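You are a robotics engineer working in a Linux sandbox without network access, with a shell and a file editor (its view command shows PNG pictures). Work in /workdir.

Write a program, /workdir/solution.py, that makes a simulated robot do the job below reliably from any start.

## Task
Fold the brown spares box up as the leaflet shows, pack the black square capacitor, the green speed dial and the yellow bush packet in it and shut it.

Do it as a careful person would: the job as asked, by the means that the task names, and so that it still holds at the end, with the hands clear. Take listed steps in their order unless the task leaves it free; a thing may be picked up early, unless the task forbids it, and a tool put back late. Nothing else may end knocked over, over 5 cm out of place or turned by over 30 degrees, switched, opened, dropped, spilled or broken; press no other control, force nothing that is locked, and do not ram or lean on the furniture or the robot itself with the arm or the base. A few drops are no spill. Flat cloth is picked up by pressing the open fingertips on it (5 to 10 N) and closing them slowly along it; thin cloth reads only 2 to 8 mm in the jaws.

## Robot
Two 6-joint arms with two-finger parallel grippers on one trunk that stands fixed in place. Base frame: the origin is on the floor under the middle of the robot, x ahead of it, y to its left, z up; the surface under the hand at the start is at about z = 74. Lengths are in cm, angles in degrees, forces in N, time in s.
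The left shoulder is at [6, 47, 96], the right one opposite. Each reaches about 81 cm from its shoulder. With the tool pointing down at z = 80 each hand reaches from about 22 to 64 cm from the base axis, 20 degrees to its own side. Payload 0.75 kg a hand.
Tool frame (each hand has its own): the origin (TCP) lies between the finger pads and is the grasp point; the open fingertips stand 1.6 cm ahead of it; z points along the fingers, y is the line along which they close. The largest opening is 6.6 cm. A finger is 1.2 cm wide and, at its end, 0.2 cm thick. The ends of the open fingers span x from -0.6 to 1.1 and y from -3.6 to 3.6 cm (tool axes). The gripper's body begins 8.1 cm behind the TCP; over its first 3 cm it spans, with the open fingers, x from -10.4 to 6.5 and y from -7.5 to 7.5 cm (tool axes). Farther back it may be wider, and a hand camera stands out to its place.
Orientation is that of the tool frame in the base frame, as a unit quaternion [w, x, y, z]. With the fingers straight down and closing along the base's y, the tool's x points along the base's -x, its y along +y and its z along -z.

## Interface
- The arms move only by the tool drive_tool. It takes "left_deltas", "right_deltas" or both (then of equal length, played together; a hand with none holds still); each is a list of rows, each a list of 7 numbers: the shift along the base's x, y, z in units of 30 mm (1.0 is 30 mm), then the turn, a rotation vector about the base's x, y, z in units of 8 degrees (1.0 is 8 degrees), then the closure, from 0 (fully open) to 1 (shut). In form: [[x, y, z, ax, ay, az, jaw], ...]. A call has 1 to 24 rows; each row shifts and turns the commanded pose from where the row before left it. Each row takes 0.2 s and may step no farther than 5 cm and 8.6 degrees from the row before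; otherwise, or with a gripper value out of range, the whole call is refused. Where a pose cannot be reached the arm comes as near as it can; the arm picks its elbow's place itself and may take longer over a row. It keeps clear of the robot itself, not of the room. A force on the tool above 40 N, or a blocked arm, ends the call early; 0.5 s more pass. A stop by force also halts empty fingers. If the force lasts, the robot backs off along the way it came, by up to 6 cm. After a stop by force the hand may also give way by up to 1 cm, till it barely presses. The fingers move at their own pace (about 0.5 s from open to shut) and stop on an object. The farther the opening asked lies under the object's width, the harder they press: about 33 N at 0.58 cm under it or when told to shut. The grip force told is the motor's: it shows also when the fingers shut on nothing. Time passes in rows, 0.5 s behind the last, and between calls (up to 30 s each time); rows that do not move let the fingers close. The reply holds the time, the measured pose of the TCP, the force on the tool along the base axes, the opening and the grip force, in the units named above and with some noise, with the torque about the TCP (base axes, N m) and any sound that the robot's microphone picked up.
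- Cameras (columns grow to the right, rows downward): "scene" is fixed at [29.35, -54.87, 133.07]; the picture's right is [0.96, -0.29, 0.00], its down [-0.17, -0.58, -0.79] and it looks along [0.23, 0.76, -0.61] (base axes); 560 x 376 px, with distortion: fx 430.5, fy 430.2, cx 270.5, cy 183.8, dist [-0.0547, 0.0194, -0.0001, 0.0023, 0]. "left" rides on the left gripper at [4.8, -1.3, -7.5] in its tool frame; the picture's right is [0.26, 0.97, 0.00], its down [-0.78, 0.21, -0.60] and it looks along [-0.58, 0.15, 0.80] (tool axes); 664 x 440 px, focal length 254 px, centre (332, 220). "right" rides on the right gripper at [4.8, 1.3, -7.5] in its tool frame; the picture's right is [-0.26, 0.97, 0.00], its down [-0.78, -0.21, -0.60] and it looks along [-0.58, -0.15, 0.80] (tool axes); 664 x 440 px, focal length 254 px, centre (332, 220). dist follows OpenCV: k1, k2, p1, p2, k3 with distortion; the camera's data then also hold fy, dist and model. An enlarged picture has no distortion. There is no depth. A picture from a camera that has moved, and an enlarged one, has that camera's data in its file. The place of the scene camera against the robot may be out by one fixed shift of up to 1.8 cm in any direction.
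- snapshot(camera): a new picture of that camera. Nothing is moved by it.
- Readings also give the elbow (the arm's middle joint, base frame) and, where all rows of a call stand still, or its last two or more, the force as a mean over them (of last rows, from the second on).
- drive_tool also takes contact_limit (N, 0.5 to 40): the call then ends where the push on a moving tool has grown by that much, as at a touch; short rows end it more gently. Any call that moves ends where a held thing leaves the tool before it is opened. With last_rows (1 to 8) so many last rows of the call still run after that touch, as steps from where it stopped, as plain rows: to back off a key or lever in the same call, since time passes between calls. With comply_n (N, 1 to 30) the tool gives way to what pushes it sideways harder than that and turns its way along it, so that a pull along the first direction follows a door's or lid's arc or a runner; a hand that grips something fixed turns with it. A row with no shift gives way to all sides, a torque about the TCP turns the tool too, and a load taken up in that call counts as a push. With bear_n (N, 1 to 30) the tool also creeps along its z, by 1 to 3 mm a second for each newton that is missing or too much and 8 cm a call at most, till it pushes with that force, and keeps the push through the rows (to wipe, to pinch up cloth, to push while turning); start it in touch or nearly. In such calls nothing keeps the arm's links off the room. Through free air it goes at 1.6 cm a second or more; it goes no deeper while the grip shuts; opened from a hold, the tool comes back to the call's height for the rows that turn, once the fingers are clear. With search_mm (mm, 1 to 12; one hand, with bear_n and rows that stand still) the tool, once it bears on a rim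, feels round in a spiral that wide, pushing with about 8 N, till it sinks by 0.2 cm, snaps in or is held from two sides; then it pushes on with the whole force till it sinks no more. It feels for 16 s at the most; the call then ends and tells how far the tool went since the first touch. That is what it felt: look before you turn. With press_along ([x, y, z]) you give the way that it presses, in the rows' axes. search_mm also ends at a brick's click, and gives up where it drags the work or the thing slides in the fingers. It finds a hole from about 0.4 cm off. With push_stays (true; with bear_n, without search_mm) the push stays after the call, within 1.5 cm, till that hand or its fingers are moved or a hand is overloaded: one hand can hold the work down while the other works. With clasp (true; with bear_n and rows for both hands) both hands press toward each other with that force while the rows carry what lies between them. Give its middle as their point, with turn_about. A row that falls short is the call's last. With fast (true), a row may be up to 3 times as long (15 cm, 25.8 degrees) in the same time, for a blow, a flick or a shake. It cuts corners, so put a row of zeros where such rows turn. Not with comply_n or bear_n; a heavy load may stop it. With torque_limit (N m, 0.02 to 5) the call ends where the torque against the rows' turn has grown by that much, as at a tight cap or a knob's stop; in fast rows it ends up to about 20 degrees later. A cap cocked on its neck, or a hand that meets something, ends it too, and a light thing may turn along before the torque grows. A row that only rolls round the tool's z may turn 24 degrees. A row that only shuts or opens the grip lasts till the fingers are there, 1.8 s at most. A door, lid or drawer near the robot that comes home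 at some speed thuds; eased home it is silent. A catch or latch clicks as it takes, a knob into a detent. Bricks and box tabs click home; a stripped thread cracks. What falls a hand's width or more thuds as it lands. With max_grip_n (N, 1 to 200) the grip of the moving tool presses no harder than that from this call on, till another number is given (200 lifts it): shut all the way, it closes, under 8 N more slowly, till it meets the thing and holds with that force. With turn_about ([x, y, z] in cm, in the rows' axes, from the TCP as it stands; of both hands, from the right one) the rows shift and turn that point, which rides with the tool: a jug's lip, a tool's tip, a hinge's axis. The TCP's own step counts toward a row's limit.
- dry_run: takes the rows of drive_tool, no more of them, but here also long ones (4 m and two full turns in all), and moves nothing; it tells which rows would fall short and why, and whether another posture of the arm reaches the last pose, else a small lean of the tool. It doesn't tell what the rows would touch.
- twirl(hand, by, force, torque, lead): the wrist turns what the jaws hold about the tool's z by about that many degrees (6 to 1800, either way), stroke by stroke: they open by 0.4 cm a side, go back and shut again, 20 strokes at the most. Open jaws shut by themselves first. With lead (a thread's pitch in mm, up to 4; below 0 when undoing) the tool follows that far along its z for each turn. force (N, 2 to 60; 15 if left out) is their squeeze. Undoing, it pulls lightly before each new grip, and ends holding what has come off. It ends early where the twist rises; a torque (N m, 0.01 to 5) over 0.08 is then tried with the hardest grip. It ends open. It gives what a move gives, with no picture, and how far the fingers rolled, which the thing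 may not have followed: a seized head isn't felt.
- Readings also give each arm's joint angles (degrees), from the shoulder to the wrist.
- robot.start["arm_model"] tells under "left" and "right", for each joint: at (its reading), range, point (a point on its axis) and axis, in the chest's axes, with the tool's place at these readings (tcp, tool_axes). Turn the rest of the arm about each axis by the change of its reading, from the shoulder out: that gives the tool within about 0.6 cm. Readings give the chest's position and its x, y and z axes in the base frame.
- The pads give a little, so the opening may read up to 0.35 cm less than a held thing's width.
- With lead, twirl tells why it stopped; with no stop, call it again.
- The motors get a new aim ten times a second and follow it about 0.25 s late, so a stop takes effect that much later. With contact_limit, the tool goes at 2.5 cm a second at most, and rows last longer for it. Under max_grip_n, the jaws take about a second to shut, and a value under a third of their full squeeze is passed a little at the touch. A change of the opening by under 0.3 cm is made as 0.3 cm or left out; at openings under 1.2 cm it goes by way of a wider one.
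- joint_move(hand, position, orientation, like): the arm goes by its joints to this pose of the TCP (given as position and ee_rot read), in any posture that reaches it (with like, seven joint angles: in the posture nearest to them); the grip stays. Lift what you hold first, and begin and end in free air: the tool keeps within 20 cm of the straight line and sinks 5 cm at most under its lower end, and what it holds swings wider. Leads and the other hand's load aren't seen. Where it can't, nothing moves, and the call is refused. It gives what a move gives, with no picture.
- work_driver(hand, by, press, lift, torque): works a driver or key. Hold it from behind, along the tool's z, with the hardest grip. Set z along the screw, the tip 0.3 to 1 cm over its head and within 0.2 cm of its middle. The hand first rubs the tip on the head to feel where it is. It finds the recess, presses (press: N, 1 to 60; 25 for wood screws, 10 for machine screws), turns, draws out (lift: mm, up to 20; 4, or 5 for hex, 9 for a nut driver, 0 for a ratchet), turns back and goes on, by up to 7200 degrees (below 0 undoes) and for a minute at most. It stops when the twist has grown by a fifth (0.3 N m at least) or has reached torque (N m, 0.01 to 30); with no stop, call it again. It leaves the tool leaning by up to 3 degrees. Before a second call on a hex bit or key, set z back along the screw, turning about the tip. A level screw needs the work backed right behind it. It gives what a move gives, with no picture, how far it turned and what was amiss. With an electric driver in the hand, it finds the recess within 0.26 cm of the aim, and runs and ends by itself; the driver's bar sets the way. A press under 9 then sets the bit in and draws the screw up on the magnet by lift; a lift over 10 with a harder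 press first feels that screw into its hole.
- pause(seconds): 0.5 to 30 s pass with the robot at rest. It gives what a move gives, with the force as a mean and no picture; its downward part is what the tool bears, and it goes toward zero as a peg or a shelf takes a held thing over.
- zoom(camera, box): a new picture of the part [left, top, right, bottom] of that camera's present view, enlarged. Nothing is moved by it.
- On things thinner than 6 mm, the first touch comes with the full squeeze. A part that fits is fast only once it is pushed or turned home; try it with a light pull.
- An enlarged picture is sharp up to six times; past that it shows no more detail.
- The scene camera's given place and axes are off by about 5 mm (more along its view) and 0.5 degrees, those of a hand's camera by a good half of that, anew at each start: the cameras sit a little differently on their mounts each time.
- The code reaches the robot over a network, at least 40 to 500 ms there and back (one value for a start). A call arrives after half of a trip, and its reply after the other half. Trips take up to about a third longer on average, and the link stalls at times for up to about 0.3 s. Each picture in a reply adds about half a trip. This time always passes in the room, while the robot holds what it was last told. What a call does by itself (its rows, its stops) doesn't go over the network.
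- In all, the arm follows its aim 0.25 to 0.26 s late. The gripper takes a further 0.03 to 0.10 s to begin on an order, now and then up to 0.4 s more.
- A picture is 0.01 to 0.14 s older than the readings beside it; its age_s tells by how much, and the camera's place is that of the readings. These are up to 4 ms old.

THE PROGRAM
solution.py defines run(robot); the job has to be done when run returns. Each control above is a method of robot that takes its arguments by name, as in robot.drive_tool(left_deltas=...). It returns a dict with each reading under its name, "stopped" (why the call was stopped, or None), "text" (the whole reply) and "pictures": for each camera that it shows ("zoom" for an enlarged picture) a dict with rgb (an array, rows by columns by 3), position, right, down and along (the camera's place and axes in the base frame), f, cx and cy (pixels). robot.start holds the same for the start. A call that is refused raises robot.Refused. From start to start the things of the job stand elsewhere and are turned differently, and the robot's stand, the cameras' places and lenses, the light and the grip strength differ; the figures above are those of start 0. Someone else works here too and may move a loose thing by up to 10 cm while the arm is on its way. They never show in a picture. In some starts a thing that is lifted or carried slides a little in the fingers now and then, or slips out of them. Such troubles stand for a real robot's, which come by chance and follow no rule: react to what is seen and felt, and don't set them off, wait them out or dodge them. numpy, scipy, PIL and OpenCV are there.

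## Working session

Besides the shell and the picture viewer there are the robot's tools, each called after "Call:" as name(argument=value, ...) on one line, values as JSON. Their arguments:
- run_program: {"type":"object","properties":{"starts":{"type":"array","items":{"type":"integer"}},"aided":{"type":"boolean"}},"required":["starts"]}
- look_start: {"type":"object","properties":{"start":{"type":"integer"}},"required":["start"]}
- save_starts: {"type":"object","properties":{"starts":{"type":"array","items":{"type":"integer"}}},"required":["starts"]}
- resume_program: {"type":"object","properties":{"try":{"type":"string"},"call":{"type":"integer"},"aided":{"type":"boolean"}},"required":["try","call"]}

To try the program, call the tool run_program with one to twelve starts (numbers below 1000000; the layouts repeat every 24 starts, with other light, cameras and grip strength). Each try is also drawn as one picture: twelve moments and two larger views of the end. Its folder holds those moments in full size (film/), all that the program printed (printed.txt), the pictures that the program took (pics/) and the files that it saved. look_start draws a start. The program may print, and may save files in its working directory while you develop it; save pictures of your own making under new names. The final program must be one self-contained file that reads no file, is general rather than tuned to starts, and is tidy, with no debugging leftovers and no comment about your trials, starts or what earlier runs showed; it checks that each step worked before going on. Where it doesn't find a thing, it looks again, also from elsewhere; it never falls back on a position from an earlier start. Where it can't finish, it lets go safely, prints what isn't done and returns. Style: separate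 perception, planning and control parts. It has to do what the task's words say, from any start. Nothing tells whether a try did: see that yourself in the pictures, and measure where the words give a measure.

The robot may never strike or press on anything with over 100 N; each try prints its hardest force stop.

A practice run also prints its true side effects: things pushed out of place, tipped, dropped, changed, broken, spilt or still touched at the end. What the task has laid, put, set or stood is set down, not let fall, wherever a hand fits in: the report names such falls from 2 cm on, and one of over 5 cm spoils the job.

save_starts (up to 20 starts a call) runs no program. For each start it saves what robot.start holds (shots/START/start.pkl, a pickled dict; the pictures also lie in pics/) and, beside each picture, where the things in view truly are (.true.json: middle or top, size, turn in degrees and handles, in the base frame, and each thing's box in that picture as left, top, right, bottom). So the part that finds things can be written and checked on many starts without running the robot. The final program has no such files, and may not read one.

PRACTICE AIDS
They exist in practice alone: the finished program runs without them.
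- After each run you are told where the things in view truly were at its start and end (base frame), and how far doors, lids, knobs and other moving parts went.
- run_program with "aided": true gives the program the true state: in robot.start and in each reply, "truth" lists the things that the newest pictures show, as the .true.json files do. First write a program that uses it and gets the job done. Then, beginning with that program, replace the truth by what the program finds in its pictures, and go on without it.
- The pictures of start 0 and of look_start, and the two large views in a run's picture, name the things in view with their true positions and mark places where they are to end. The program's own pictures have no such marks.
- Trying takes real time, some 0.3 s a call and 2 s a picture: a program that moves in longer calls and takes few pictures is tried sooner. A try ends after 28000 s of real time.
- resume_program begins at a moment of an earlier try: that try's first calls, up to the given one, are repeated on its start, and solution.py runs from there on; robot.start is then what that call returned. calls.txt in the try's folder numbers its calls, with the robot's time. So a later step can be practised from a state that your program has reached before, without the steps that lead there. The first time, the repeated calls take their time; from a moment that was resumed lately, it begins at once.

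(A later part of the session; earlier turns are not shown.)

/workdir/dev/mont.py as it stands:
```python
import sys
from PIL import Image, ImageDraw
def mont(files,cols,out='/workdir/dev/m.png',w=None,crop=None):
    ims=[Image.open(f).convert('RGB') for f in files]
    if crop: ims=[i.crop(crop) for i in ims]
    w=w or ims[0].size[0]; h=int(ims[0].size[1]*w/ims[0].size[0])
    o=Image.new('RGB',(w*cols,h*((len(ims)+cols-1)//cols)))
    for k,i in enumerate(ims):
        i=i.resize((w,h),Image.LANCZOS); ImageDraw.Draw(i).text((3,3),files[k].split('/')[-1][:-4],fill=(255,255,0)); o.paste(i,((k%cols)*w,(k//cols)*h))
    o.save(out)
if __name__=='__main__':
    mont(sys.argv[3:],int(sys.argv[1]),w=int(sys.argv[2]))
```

Call:
resume_program(try="056_start20", call=551, aided=true)

```text
start 20: the program ran to its end; ended at 1020 s after 15 calls; force stops 1, the hardest at 44 N; side effects: parcel front is still touched; parcel roll is still touched; parcel inner is still touched; picture: runs/058_start20/film.png
truly, at the start (base frame, cm): brown spares box middle [32.2, 10.9, 74.1], turned -4.0 degrees; black square capacitor middle [59.7, 26.1, 74.9], turned -129.0 degrees; brown spares box inside top [32.2, 11.0, 74.3], turned -4.0 degrees; green speed dial middle [59.6, 6.0, 74.9], turned 142.0 degrees; yellow bush packet middle [53.8, 14.3, 74.9], turned 174.0 degrees; brown spares box inner wall middle [31.0, -5.8, 74.1], turned to -0.0 degrees (shut 90.0, open 0.0); brown spares box wall top middle [31.2, -2.9, 74.1], turned to -0.0 degrees (shut 90.0, open 0.0); brown spares box front wall middle [31.4, 0.1, 74.1], turned to -0.0 degrees (shut 90.0, open 0.0); brown spares box right front ear middle [42.2, -0.7, 74.1], turned to -0.0 degrees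 (shut 90.0, open 0.0); brown spares box left front ear middle [20.7, 1.0, 74.1], turned to -0.0 degrees (shut 90.0, open 0.0); brown spares box right side middle [43.0, 10.1, 74.1], turned to -0.0 degrees (shut 90.0, open 0.0); brown spares box right lid wing middle [43.6, 31.5, 74.1], turned to 0.0 degrees (shut 90.0, open 0.0); brown spares box lid middle [33.8, 31.9, 74.1], turned to 0.0 degrees (shut 90.0, open 0.0); small folded blue t-shirt middle [40.0, -32.0, 77.1], turned -89.0 degrees; brown spares box right back ear middle [43.8, 20.8, 74.1], turned to 0.0 degrees (shut 90.0, open 0.0); brown spares box back wall middle [33.0, 21.7, 74.1], turned to -0.0 degrees (shut 90.0, open 0.0)
truly, at the end (base frame, cm): brown spares box middle [39.5, 9.5, 74.2], turned 4.0 degrees; black square capacitor middle [59.7, 26.1, 74.9], turned -129.0 degrees; brown spares box inside top [39.5, 9.7, 74.4], turned 4.0 degrees; green speed dial middle [59.6, 6.0, 74.9], turned 142.0 degrees; yellow bush packet middle [54.3, 14.3, 74.9], turned 178.0 degrees; brown spares box front wall middle [40.2, 1.4, 76.8], turned to 90.0 degrees (shut 90.0, open 0.0); brown spares box inner wall middle [40.1, 2.2, 77.2], turned to 115.2 degrees (shut 90.0, open 0.0); brown spares box wall top middle [40.1, 1.7, 79.6], turned to 60.3 degrees (shut 90.0, open 0.0); brown spares box right side middle [47.8, 10.1, 76.9], turned to 87.9 degrees (shut 90.0, open 0.0); brown spares box left side middle [31.3, 8.9, 76.9], turned to 88.0 degrees (shut 90.0, open 0.0); brown spares box right back ear middle [44.3, 17.4, 77.0], turned to 95.7 degrees (shut 90.0, open 0.0); brown spares box left back ear middle [33.6, 16.8, 77.0], turned to 91.9 degrees (shut 90.0, open 0.0); brown spares box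 back wall middle [38.7, 20.3, 74.2], turned to -0.7 degrees (shut 90.0, open 0.0); brown spares box lid middle [37.9, 30.6, 74.2], turned to 0.0 degrees (shut 90.0, open 0.0); brown spares box right lid wing middle [47.6, 31.7, 74.2], turned to 0.1 degrees (shut 90.0, open 0.0); brown spares box left lid wing middle [28.2, 30.2, 74.2], turned to 0.1 degrees (shut 90.0, open 0.0)
truly, parts that move: brown spares box inner wall turns from 90 (shut) to 0 (open) degrees: -0 at the start, -0 to 123.4 on the way, 115.2 at the end; brown spares box wall top turns from 90 (shut) to 0 (open) degrees: -0 at the start, -0 to 66.5 on the way, 60.3 at the end; brown spares box front wall turns from 90 (shut) to 0 (open) degrees: -0 at the start, -0 to 91 on the way, 90 at the end; brown spares box right front ear turns from 90 (shut) to 0 (open) degrees: -0 at the start, -0 to 92.9 on the way, 89.7 at the end; brown spares box left front ear turns from 90 (shut) to 0 (open) degrees: -0 at the start, -0 to 93.3 on the way, 89.7 at the end; brown spares box right side turns from 90 (shut) to 0 (open) degrees: -0 at the start, -0 to 88.2 on the way, 87.9 at the end; brown spares box right lid wing turns from 90 (shut) to 0 (open) degrees: 0 at the start, 0 to 0.1 on the way, 0.1 at the end; brown spares box lid turns from 90 (shut) to 0 (open) degrees: 0 at the start, -0.8 to 0.1 on the way, 0 at the end
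```

```bash
cd /workdir; dev/L 1 230
```

```text
## runs/058_start20
LOOK 985.8 box(38.6,8.9,5) front=90 top=64 inner=116 back=-2 ns=88 nfe=90 nbe=92 fs=88 ffe=90 fbe=96
TXT 988.3 ['stopped in row 8 (left hand): the force on the tool passed its limit at 44 N (the readings are from after the stop); the commanded pose is now the measured one']
N28 l 988.3 [ 6.21 -8.78  5.98] F [ 1. -0.  1.] w1.0 | FW=90 IW=113 WT=66 RFE=90 LFE=90 RS=88 LS=88 RBE=96 LBE=92 box[38.4,9.0] y6.0
w1.3 g6 0.8 [ 1. -1.  0.] r 990.9 [ 2.83 -7.7   1.51] F [-0.  3. -1.] w1.4 | IW=112 WT=61 box[38.5,8.8] y6.0
w0 g3 4.2 [-0. -1. -0.] r 993.8 [ 2.84 -7.76  1.46] F [1. 3. 0.] w0.9 | IW=118 box[38.5,8.9] y6.0
w1.3 g6 1.3 [ 1. -1.  1.] r 996.3 [ 2.73 -7.7   1.47] F [-3. -1. -0.] w1.4 | IW=115 WT=59 box[38.5,8.8] y6.0
w0 g6 4.1 [ 0. -0.  0.] r 999.7 [ 2.8  -7.78  1.47] F [-1. -1. -0.] w0.9 | IW=119 WT=60 box[38.6,8.9] y6.0
w1.6 g6 0.6 [ 0. -0. -0.] r 1002.4 [ 2.72 -7.68  1.51] F [ 2.  1. -1.] w1.6 | IW=113 WT=59 box[38.5,8.8] y6.0
w0 g3 3.4 [ 1. -0.  0.] r 1005.1 [ 2.84 -7.81  1.49] F [-2. -3. -0.] w0.9 | IW=119 WT=60 BW=-1 box[38.6,8.9] y6.0 t1
w1.2 g6 1.3 [ 0. -0.  0.] r 1007.7 [ 2.87 -7.71  1.55] F [1. 2. 1.] w1.2 | IW=116 WT=59 box[38.7,8.9] y5.0
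w0 g15 13.8 [0. 1. 0.] r 1010.4 [ 2.85 -7.83  1.53] F [-2. -3. -1.] w0.8 | IW=119 WT=60 box[38.7,8.9,74.3] y5.0 t1
slide r 1013.5 [ 3.92 -7.11  0.49] F [-11. -15.  28.] w0.9 | IW=118 WT=61 LID=-1 box[39.4,9.6,74.3] y5.0 t1
w1.3 g6 1.8 [1. 1. 0.] r 1016.6 [ 3.95 -7.08  0.51] F [2. 1. 0.] w1.3 | IW=115 WT=60 box[39.5,9.5] y5.0
w0 g3 2.2 [0. 2. 0.] r 1019.2 [ 4.   -7.11  0.52] F [0. 1. 1.] w1.3 | box[39.5,9.5] y4.0
```

```bash
cd /workdir; ls runs/056_start20/pics | tail -8; ls runs/058_start20/pics | tail -5; ls runs/058_start20/film | tail -4; python dev/mont.py 2 660 $(ls runs/058_start20/pics/*left.png | tail -1) $(ls runs/058_start20/pics/*right.png | tail -1)
```

```text
577_scene.json
577_scene.png
624_scene.json
624_scene.png
625_left.json
625_left.png
626_right.json
626_right.png
616_scene.png
629_left.json
629_left.png
630_right.json
630_right.png
08_986s.png
09_986s.png
10_1020s.png
11_1020s.png
```

View /workdir/dev/m.png

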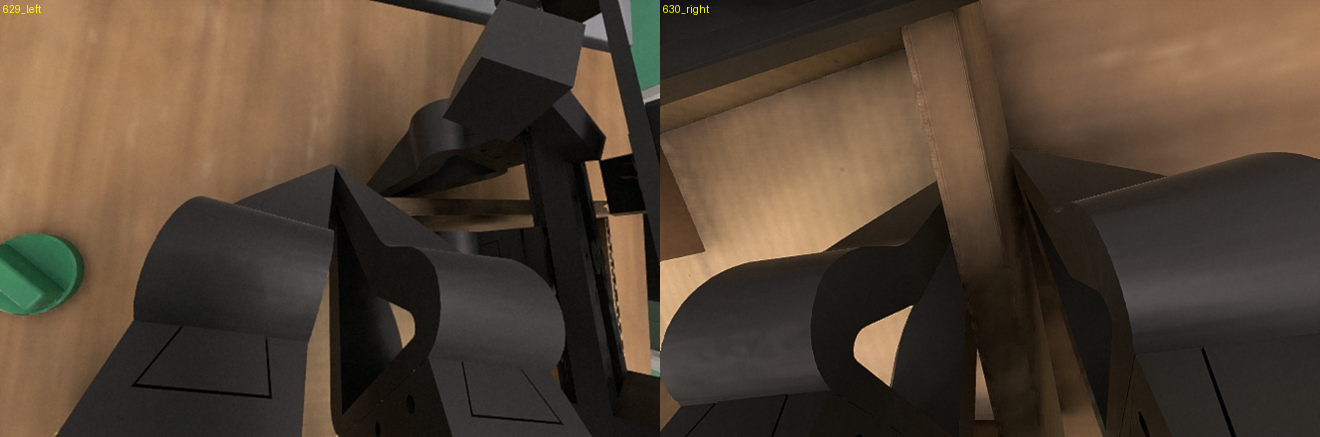

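```bash
cd /workdir; ls dev; ls runs | tail -5
```

```text
C
L
__pycache__
a.png
all0.png
all1.png
b.png
chk.py
ctl.py
dbg.py
e1.py
e10.py
e11.py
e12.py
e13.py
e14.py
e15.py
e2.py
e3.py
e4.py
e5.py
e6.py
e7.py
e8.py
e9.py
geo.py
geom.py
job.py
kin.py
lay.py
lib0.py
lib1.py
lib2.py
lib3.py
m.png
mont.py
opt.py
plan.py
t.py
vis0.py
054_start20
055_start20
056_start20
057_start20
058_start20
```

```bash
cd /workdir; cat dev/geom.py dev/ctl.py
```

```text
import numpy as np
from scipy.spatial.transform import Rotation

# ---------------------------------------------------------------- geometry

X, Y, UP = np.eye(3)
ZERO = np.zeros(3)
TABLE_Z = 74.0


def vec(*values):
    return np.array(values, float)


def unit(v):
    return np.asarray(v, float) / np.linalg.norm(v)


def rotation(rotvec):
    return Rotation.from_rotvec(rotvec).as_matrix()


def rotvec(matrix):
    return Rotation.from_matrix(matrix).as_rotvec()


def turn(axis, degrees):
    return rotation(unit(axis) * np.radians(degrees))


def frame(z, y):
    """The axes whose z is given and whose y is as near as can be to the given one."""
    z = unit(z)
    y = unit(np.asarray(y, float) - z * (z @ y))
    return np.column_stack([np.cross(y, z), y, z])


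def sind(degrees):
    return np.sin(np.radians(degrees))


def cosd(degrees):
    return np.cos(np.radians(degrees))


def wrap(degrees):
    return (degrees + 180) % 360 - 180


# ---------------------------------------------------------------- the box
# Box frame: origin on the table under the middle of the base, y toward the lid, z up.

CARD = 0.3
HALF = 8.15
WALL = 5.3
EAR_Y = 7.82
WING_X = 7.7
FLAP_Y = 28.76


def _strip(x0, y0, x1, y1):
    return [(-x0, y0), (x0, y0), (x1, y1), (-x1, y1)]


def _panels():
    """name: (parent, a point of its crease, the crease's axis, outline when flat)"""
    inner = [(7.84, -14.14), (7.5, -18.95), (6.2, -18.95), (6.1, -19.25), (3.0, -19.25), (2.9, -18.95)]
    panels = {
        'base': (None, (0, 0), X, _strip(HALF, -HALF, HALF, HALF)),
        'front': ('base', (0, -HALF), -X, _strip(8.28, -HALF, 8.28, -13.47)),
        'top': ('front', (0, -13.47), -X, _strip(7.84, -13.47, 7.84, -14.14)),
        'inner': ('top', (0, -14.14), -X, inner + [(-x, y) for x, y in inner[::-1]]),
        'back': ('base', (0, HALF), X, _strip(HALF, HALF, HALF, 13.46)),
        'lid': ('back', (0, 13.46), X, _strip(WING_X, 13.46, WING_X, FLAP_Y)),
        'flap': ('lid', (0, FLAP_Y), X, _strip(7.2, FLAP_Y, 6.05, 33.25)),
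    }
    ear = [(8.44, EAR_Y), (13.21, EAR_Y), (13.21, 11.6), (12.2, 13.7), (8.44, 13.7)]
    wing = [(7.7, 14.2), (8.45, 14.3), (9.35, 14.8), (10.3, 15.85), (11.05, 17.15), (12.1, 18.95),
            (12.15, 26.4), (7.7, 27.95)]
    for end, s in (('near', -1), ('far', 1)):
        side = [(s * HALF, -EAR_Y), (s * 13.4, -EAR_Y), (s * 13.4, EAR_Y), (s * HALF, EAR_Y)]
        panels[end + ' side'] = ('base', (s * HALF, 0), -s * Y, side)
        panels[end + ' front ear'] = (end + ' side', (0, -EAR_Y), -X, [(s * x, -y) for x, y in ear])
        panels[end + ' back ear'] = (end + ' side', (0, EAR_Y), X, [(s * x, y) for x, y in ear])
        panels[end + ' wing'] = ('lid', (s * WING_X, 0), -s * Y, [(s * x, y) for x, y in wing])
    return panels


PANELS = _panels()


def panel_poses(angles):
    """For each panel the turn and shift that take it from the flat blank to where these creases put it."""
    poses = {}
    for name, (parent, point, axis, _) in PANELS.items():
        if parent is None:
            poses[name] = (np.eye(3), ZERO)
            continue
        pivot = vec(*point, CARD / 2)
        own = turn(axis, angles.get(name, 0.0))
        R, t = poses[parent]
        poses[name] = (R @ own, R @ (pivot - own @ pivot) + t)
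    return poses


# ---------------------------------------------------------------- the arms

SHOULDER = {'left': vec(6, 47, 96), 'right': vec(6, -47, 96)}
JOINT_SIGN = {'left': vec(-1, 1, 1, -1, 1, -1), 'right': np.ones(6)}
JOINT_LOW = vec(-175, -104, 2, -175, -105, -175)
JOINT_HIGH = vec(175, 70, 178, 175, 126, 175)
UPPER_ARM, FOREARM, HAND = vec(6, 0, 30), 30.0, 20.0


def _about_z(a):
    c, s = np.cos(a), np.sin(a)
    return np.array([[c, -s, 0], [s, c, 0], [0, 0, 1]])


def _about_y(a):
    c, s = np.cos(a), np.sin(a)
    return np.array([[c, 0, s], [0, 1, 0], [-s, 0, c]])


def chain(side, joints):
    """Tool position and axes, and the axis and a point of each joint."""
    q = np.radians(joints) * JOINT_SIGN[side]
    shoulder = SHOULDER[side]
    R1 = _about_z(q[0])
    R2 = R1 @ _about_y(q[1])
    R3 = R2 @ _about_y(q[2])
    R4 = R3 @ _about_z(q[3])
    R5 = R4 @ _about_y(q[4])
    R6 = R5 @ _about_z(q[5])
    elbow = shoulder + R2 @ UPPER_ARM
    wrist = elbow + R3[:, 2] * FOREARM
    axes = np.array([UP, R1[:, 1], R1[:, 1], R3[:, 2], R4[:, 1], R5[:, 2]]) * JOINT_SIGN[side][:, None]
    return wrist + R6[:, 2] * HAND, R6, axes, np.array([shoulder, shoulder, elbow, wrist, wrist, wrist])


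def forward(side, joints):
    return chain(side, joints)[:2]


def jacobian(side, joints, point=ZERO):
    p, R, axes, pivots = chain(side, joints)
    return np.vstack([np.cross(axes, p + R @ point - pivots).T, axes.T])


def inverse(side, p, R):
    """Joint angles for a tool pose, elbow up; None where it is out of reach."""
    w = p - R[:, 2] * HAND - SHOULDER[side]
    upper, offset = np.linalg.norm(UPPER_ARM), np.arctan2(UPPER_ARM[0], UPPER_ARM[2])
    c = (w @ w - upper ** 2 - FOREARM ** 2) / (2 * upper * FOREARM)
    if abs(c) > 1:
        return None
    bend, waist = np.arccos(c), np.arctan2(w[1], w[0])
    lift = np.arctan2(np.hypot(w[0], w[1]), w[2]) - np.arctan2(FOREARM * np.sin(bend), upper + FOREARM * c)
    M = (_about_z(waist) @ _about_y(lift + bend)).T @ R
    q = [waist, lift - offset, bend + offset, np.arctan2(M[1, 2], M[0, 2]), np.arccos(np.clip(M[2, 2], -1, 1)),
         np.arctan2(M[2, 1], -M[2, 0])]
    return np.degrees(q) * JOINT_SIGN[side]
import re
from dataclasses import dataclass, replace
from geom import *

# ---------------------------------------------------------------- control

OPEN = 6.6
JOINT_PLAY = vec(0.15, 0.6, 0.4, 0.12, 0.2, 0.12)      # degrees by which friction holds each joint back
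JOINT_STIFFNESS = vec(70, 265, 280, 25, 100, 20)       # N m per radian


class Trouble(Exception):
    """A step could not be carried out."""


@dataclass
class Step:
    """Where the working fingertip is to go; what is left out stays as it is."""
    point: np.ndarray = None
    axes: np.ndarray = None
    width: float = None
    push: np.ndarray = None
    rows: int = 1


def fingertip(finger, width):
    """The tip of one pad (finger 1 or -1), or the point between the two (0), in the tool frame."""
    return vec(0.25, finger * width / 2, 1.6)


class Arm:
    """One soft arm. Its command leads the pose aimed at by the joints' play and by the push that is wanted."""

    def __init__(self, side, reply):
        self.side = side
        self.finger = 0
        self.read(reply)
        self.width = min(OPEN, self.opening)
        self.travel = np.zeros(6)
        self.restart()

    def read(self, reply):
        side = self.side
        w, x, y, z = reply[side + '_ee_rot']
        self.position = vec(*reply[side + '_position'])
        self.axes = Rotation.from_quat([x, y, z, w]).as_matrix()
        self.force = vec(*reply[side + '_wrist_force'])
        self.opening = reply[side + '_width']
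        q = np.delete(vec(*reply[side + '_joint angles']), 2)
        weights = vec(1, 1, 1, 5, 5, 5)
        for _ in range(2):
            p, R = forward(side, q)
            J = jacobian(side, q) * weights[:, None]
            error = np.r_[self.position - p, rotvec(self.axes @ R.T)] * weights
            q = q + np.degrees(np.linalg.solve(J.T @ J + 0.5 * np.eye(6), J.T @ error))
        self.joints = q

    @property
    def offset(self):
        return fingertip(self.finger, self.width)

    @property
    def tip(self):
        return self.position + self.axes @ self.offset

    @property
    def target(self):
        p, R = forward(self.side, self.aim)
        return p + R @ self.offset, R

    def restart(self):
        """After a stop the robot's command is the measured pose."""
        self.aim, self.command = self.joints.copy(), self.joints.copy()
        self.lead, self.travel, self.push = np.zeros(6), np.zeros(6), ZERO

    def resync(self):
        """In free air the command is the measured pose plus the play of each joint's last way."""
        lead = np.clip(self.command - self.joints, -JOINT_PLAY, JOINT_PLAY)
        self.lead = np.where(np.abs(self.travel) > 0.6, np.sign(self.travel) * JOINT_PLAY, lead)
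        self.aim, self.command, self.push = self.joints.copy(), self.joints + self.lead, ZERO

    def solve(self, point, axes, offset):
        q = inverse(self.side, point - axes @ offset, axes)
        if q is None or (q < JOINT_LOW).any() or (q > JOINT_HIGH).any():
            raise Trouble(f'the {self.side} hand cannot reach {np.round(point, 1)}')
        return q

    def row(self, shift=ZERO, spin=ZERO):
        return [*map(float, shift / 3), *map(float, spin / 8), float(np.clip(1 - self.width / OPEN, 0, 1))]

    def rows_to_joints(self, q):
        change = q - self.aim
        self.lead = np.clip(self.lead + 25 * change, -JOINT_PLAY, JOINT_PLAY)
        self.travel = np.where(self.travel * change > 0, self.travel + change, change)
        torque = jacobian(self.side, q, self.offset)[:3].T @ self.push / 100
        p0, R0 = forward(self.side, self.command)
        self.aim, self.command = q, q + self.lead + np.degrees(torque / JOINT_STIFFNESS)
        p1, R1 = forward(self.side, self.command)
        shift, spin = p1 - p0, np.degrees(rotvec(R1 @ R0.T))
        count = int(max(1, np.ceil(np.linalg.norm(shift) / 4.9), np.ceil(np.linalg.norm(spin) / 8.5)))
        return [self.row(shift / count, spin / count)] * count

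    def rows_along(self, steps, pace):
        """Rows that take the working tip through these steps in straight lines, at most pace cm a row."""
        rows = []
        self.travel = np.zeros(6)
        for step in steps:
            (p0, R0), width0, push0 = self.target, self.width, self.push
            p1 = p0 if step.point is None else step.point
            spin = ZERO if step.axes is None else rotvec(step.axes @ R0.T)
            width1 = width0 if step.width is None else step.width
            push1 = push0 if step.push is None else step.push
            count = int(max(step.rows, np.ceil(np.linalg.norm(p1 - p0) / pace), np.ceil(np.linalg.norm(spin) / 0.12)))
            for share in np.arange(1, count + 1) / count:
                self.width, self.push = width0 + (width1 - width0) * share, push0 + (push1 - push0) * share
                q = self.solve(p0 + (p1 - p0) * share, rotation(spin * share) @ R0, self.offset)
                rows += self.rows_to_joints(q)
        return rows

    def rows_swinging(self, goal):
        """Rows that go by the joints, so that no wrist joint runs into its stop."""
        start, rows = self.aim, []
        self.travel, self.push = np.zeros(6), ZERO
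        poses = [forward(self.side, start + (goal - start) * share) for share in np.linspace(0, 1, 9)]
        need = max(max(np.linalg.norm(b[0] - a[0]) / 4.0, np.degrees(np.linalg.norm(rotvec(b[1] @ a[1].T))) / 8.0)
                   for a, b in zip(poses, poses[1:]))
        count = int(np.ceil(8 * need)) + 1
        for share in np.arange(1, count + 1) / count:
            rows += self.rows_to_joints(start + (goal - start) * share)
        return rows


class Hands:
    """Drives the two arms."""

    def __init__(self, robot):
        self.robot = robot
        self.reply = robot.start
        self.arms = {side: Arm(side, robot.start) for side in SHOULDER}
        self.left, self.right = self.arms['left'], self.arms['right']

    def other(self, arm):
        return self.right if arm is self.left else self.left

    @property
    def overloaded(self):
        return bool(self.reply['stopped']) and 'held thing' not in self.reply['stopped']

    def play(self, rows, **options):
        """Plays the rows of one or both arms. False if a touch or a force ended them early."""
        count = max(map(len, rows.values()))
        rows = {arm: own + [arm.row()] * (count - len(own)) for arm, own in rows.items()}
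        for first in range(0, count, 24):
            deltas = {arm.side + '_deltas': own[first:first + 24] for arm, own in rows.items()}
            self.reply = self.robot.drive_tool(**deltas, **options)
            for arm in self.arms.values():
                arm.read(self.reply)
            hindered = any(float(cm) > 1.5 or float(degrees) > 8 for cm, degrees in
                           re.findall(r'short by ([\d.]+) cm and ([\d.]+) degrees', self.reply['text']))
            if self.reply['stopped'] or hindered:
                for arm in rows:
                    arm.restart()
                if hindered:
                    raise Trouble('an arm fell short of its goal')
                return False
        return True

    def move(self, arm, *steps, pace=2.5, **options):
        return self.play({arm: arm.rows_along(steps, pace)}, **options)

    def follow(self, arm, steps, pace):
        """Goes through the steps one by one, and makes up for the height by which friction leaves the tip off."""
        bias = 0.0
        for step in steps:
            if not self.move(arm, replace(step, point=step.point + UP * bias), pace=pace) and self.overloaded:
                raise Trouble(f'the {arm.side} hand met something hard')
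            bias = np.clip(bias + 0.8 * (step.point[2] - arm.tip[2]), -1.5, 1.5)

    def settle(self, arm, point, axes=None, tolerance=0.12, pace=2.5):
        """In free air: goes to the point and corrects by the readings."""
        axes = arm.target[1] if axes is None else axes
        for _ in range(3):
            if not self.move(arm, Step(point, axes, push=ZERO), pace=pace):
                raise Trouble(f'the {arm.side} hand met something')
            arm.resync()
            if np.linalg.norm(arm.tip - point) < tolerance:
                break

    def swing(self, goals):
        """In free air: takes each arm by its joints to (point, axes, finger, width)."""
        rows = {}
        for arm, (point, axes, finger, width) in goals.items():
            goal = arm.solve(point, axes, fingertip(finger, width))
            arm.finger, arm.width = finger, width
            rows[arm] = arm.rows_swinging(goal)
        if not self.play(rows):
            raise Trouble('a hand met something on its way')
        for arm in goals:
            arm.resync()

    def bearing(self, rows, newtons, **options):
        """Plays rows while the robot itself keeps each of these tools pressing straight down."""
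        return self.play(rows, bear_n=newtons, press_along=[0, 0, -1], **options)

    def land(self, arm, newtons):
        """Lets the fingertip sink from just above a surface till it rests there."""
        for _ in range(5):
            before = arm.tip[2]
            self.bearing({arm: [arm.row()] * 6}, newtons)
            if before - arm.tip[2] < 0.08:
                break
        arm.aim = arm.joints.copy()

    def back_off(self, shifts):
        """Leaves contacts in which the robot has shifted the command, and finds the command again."""
        before = {arm: arm.joints for arm in shifts}
        self.play({arm: arm.rows_along([Step(arm.tip, push=ZERO, rows=2), Step(arm.tip + shift)], 1.5)
                   for arm, shift in shifts.items()})
        for arm in shifts:
            arm.travel, arm.command = arm.joints - before[arm], arm.joints + arm.lead
            arm.resync()
```

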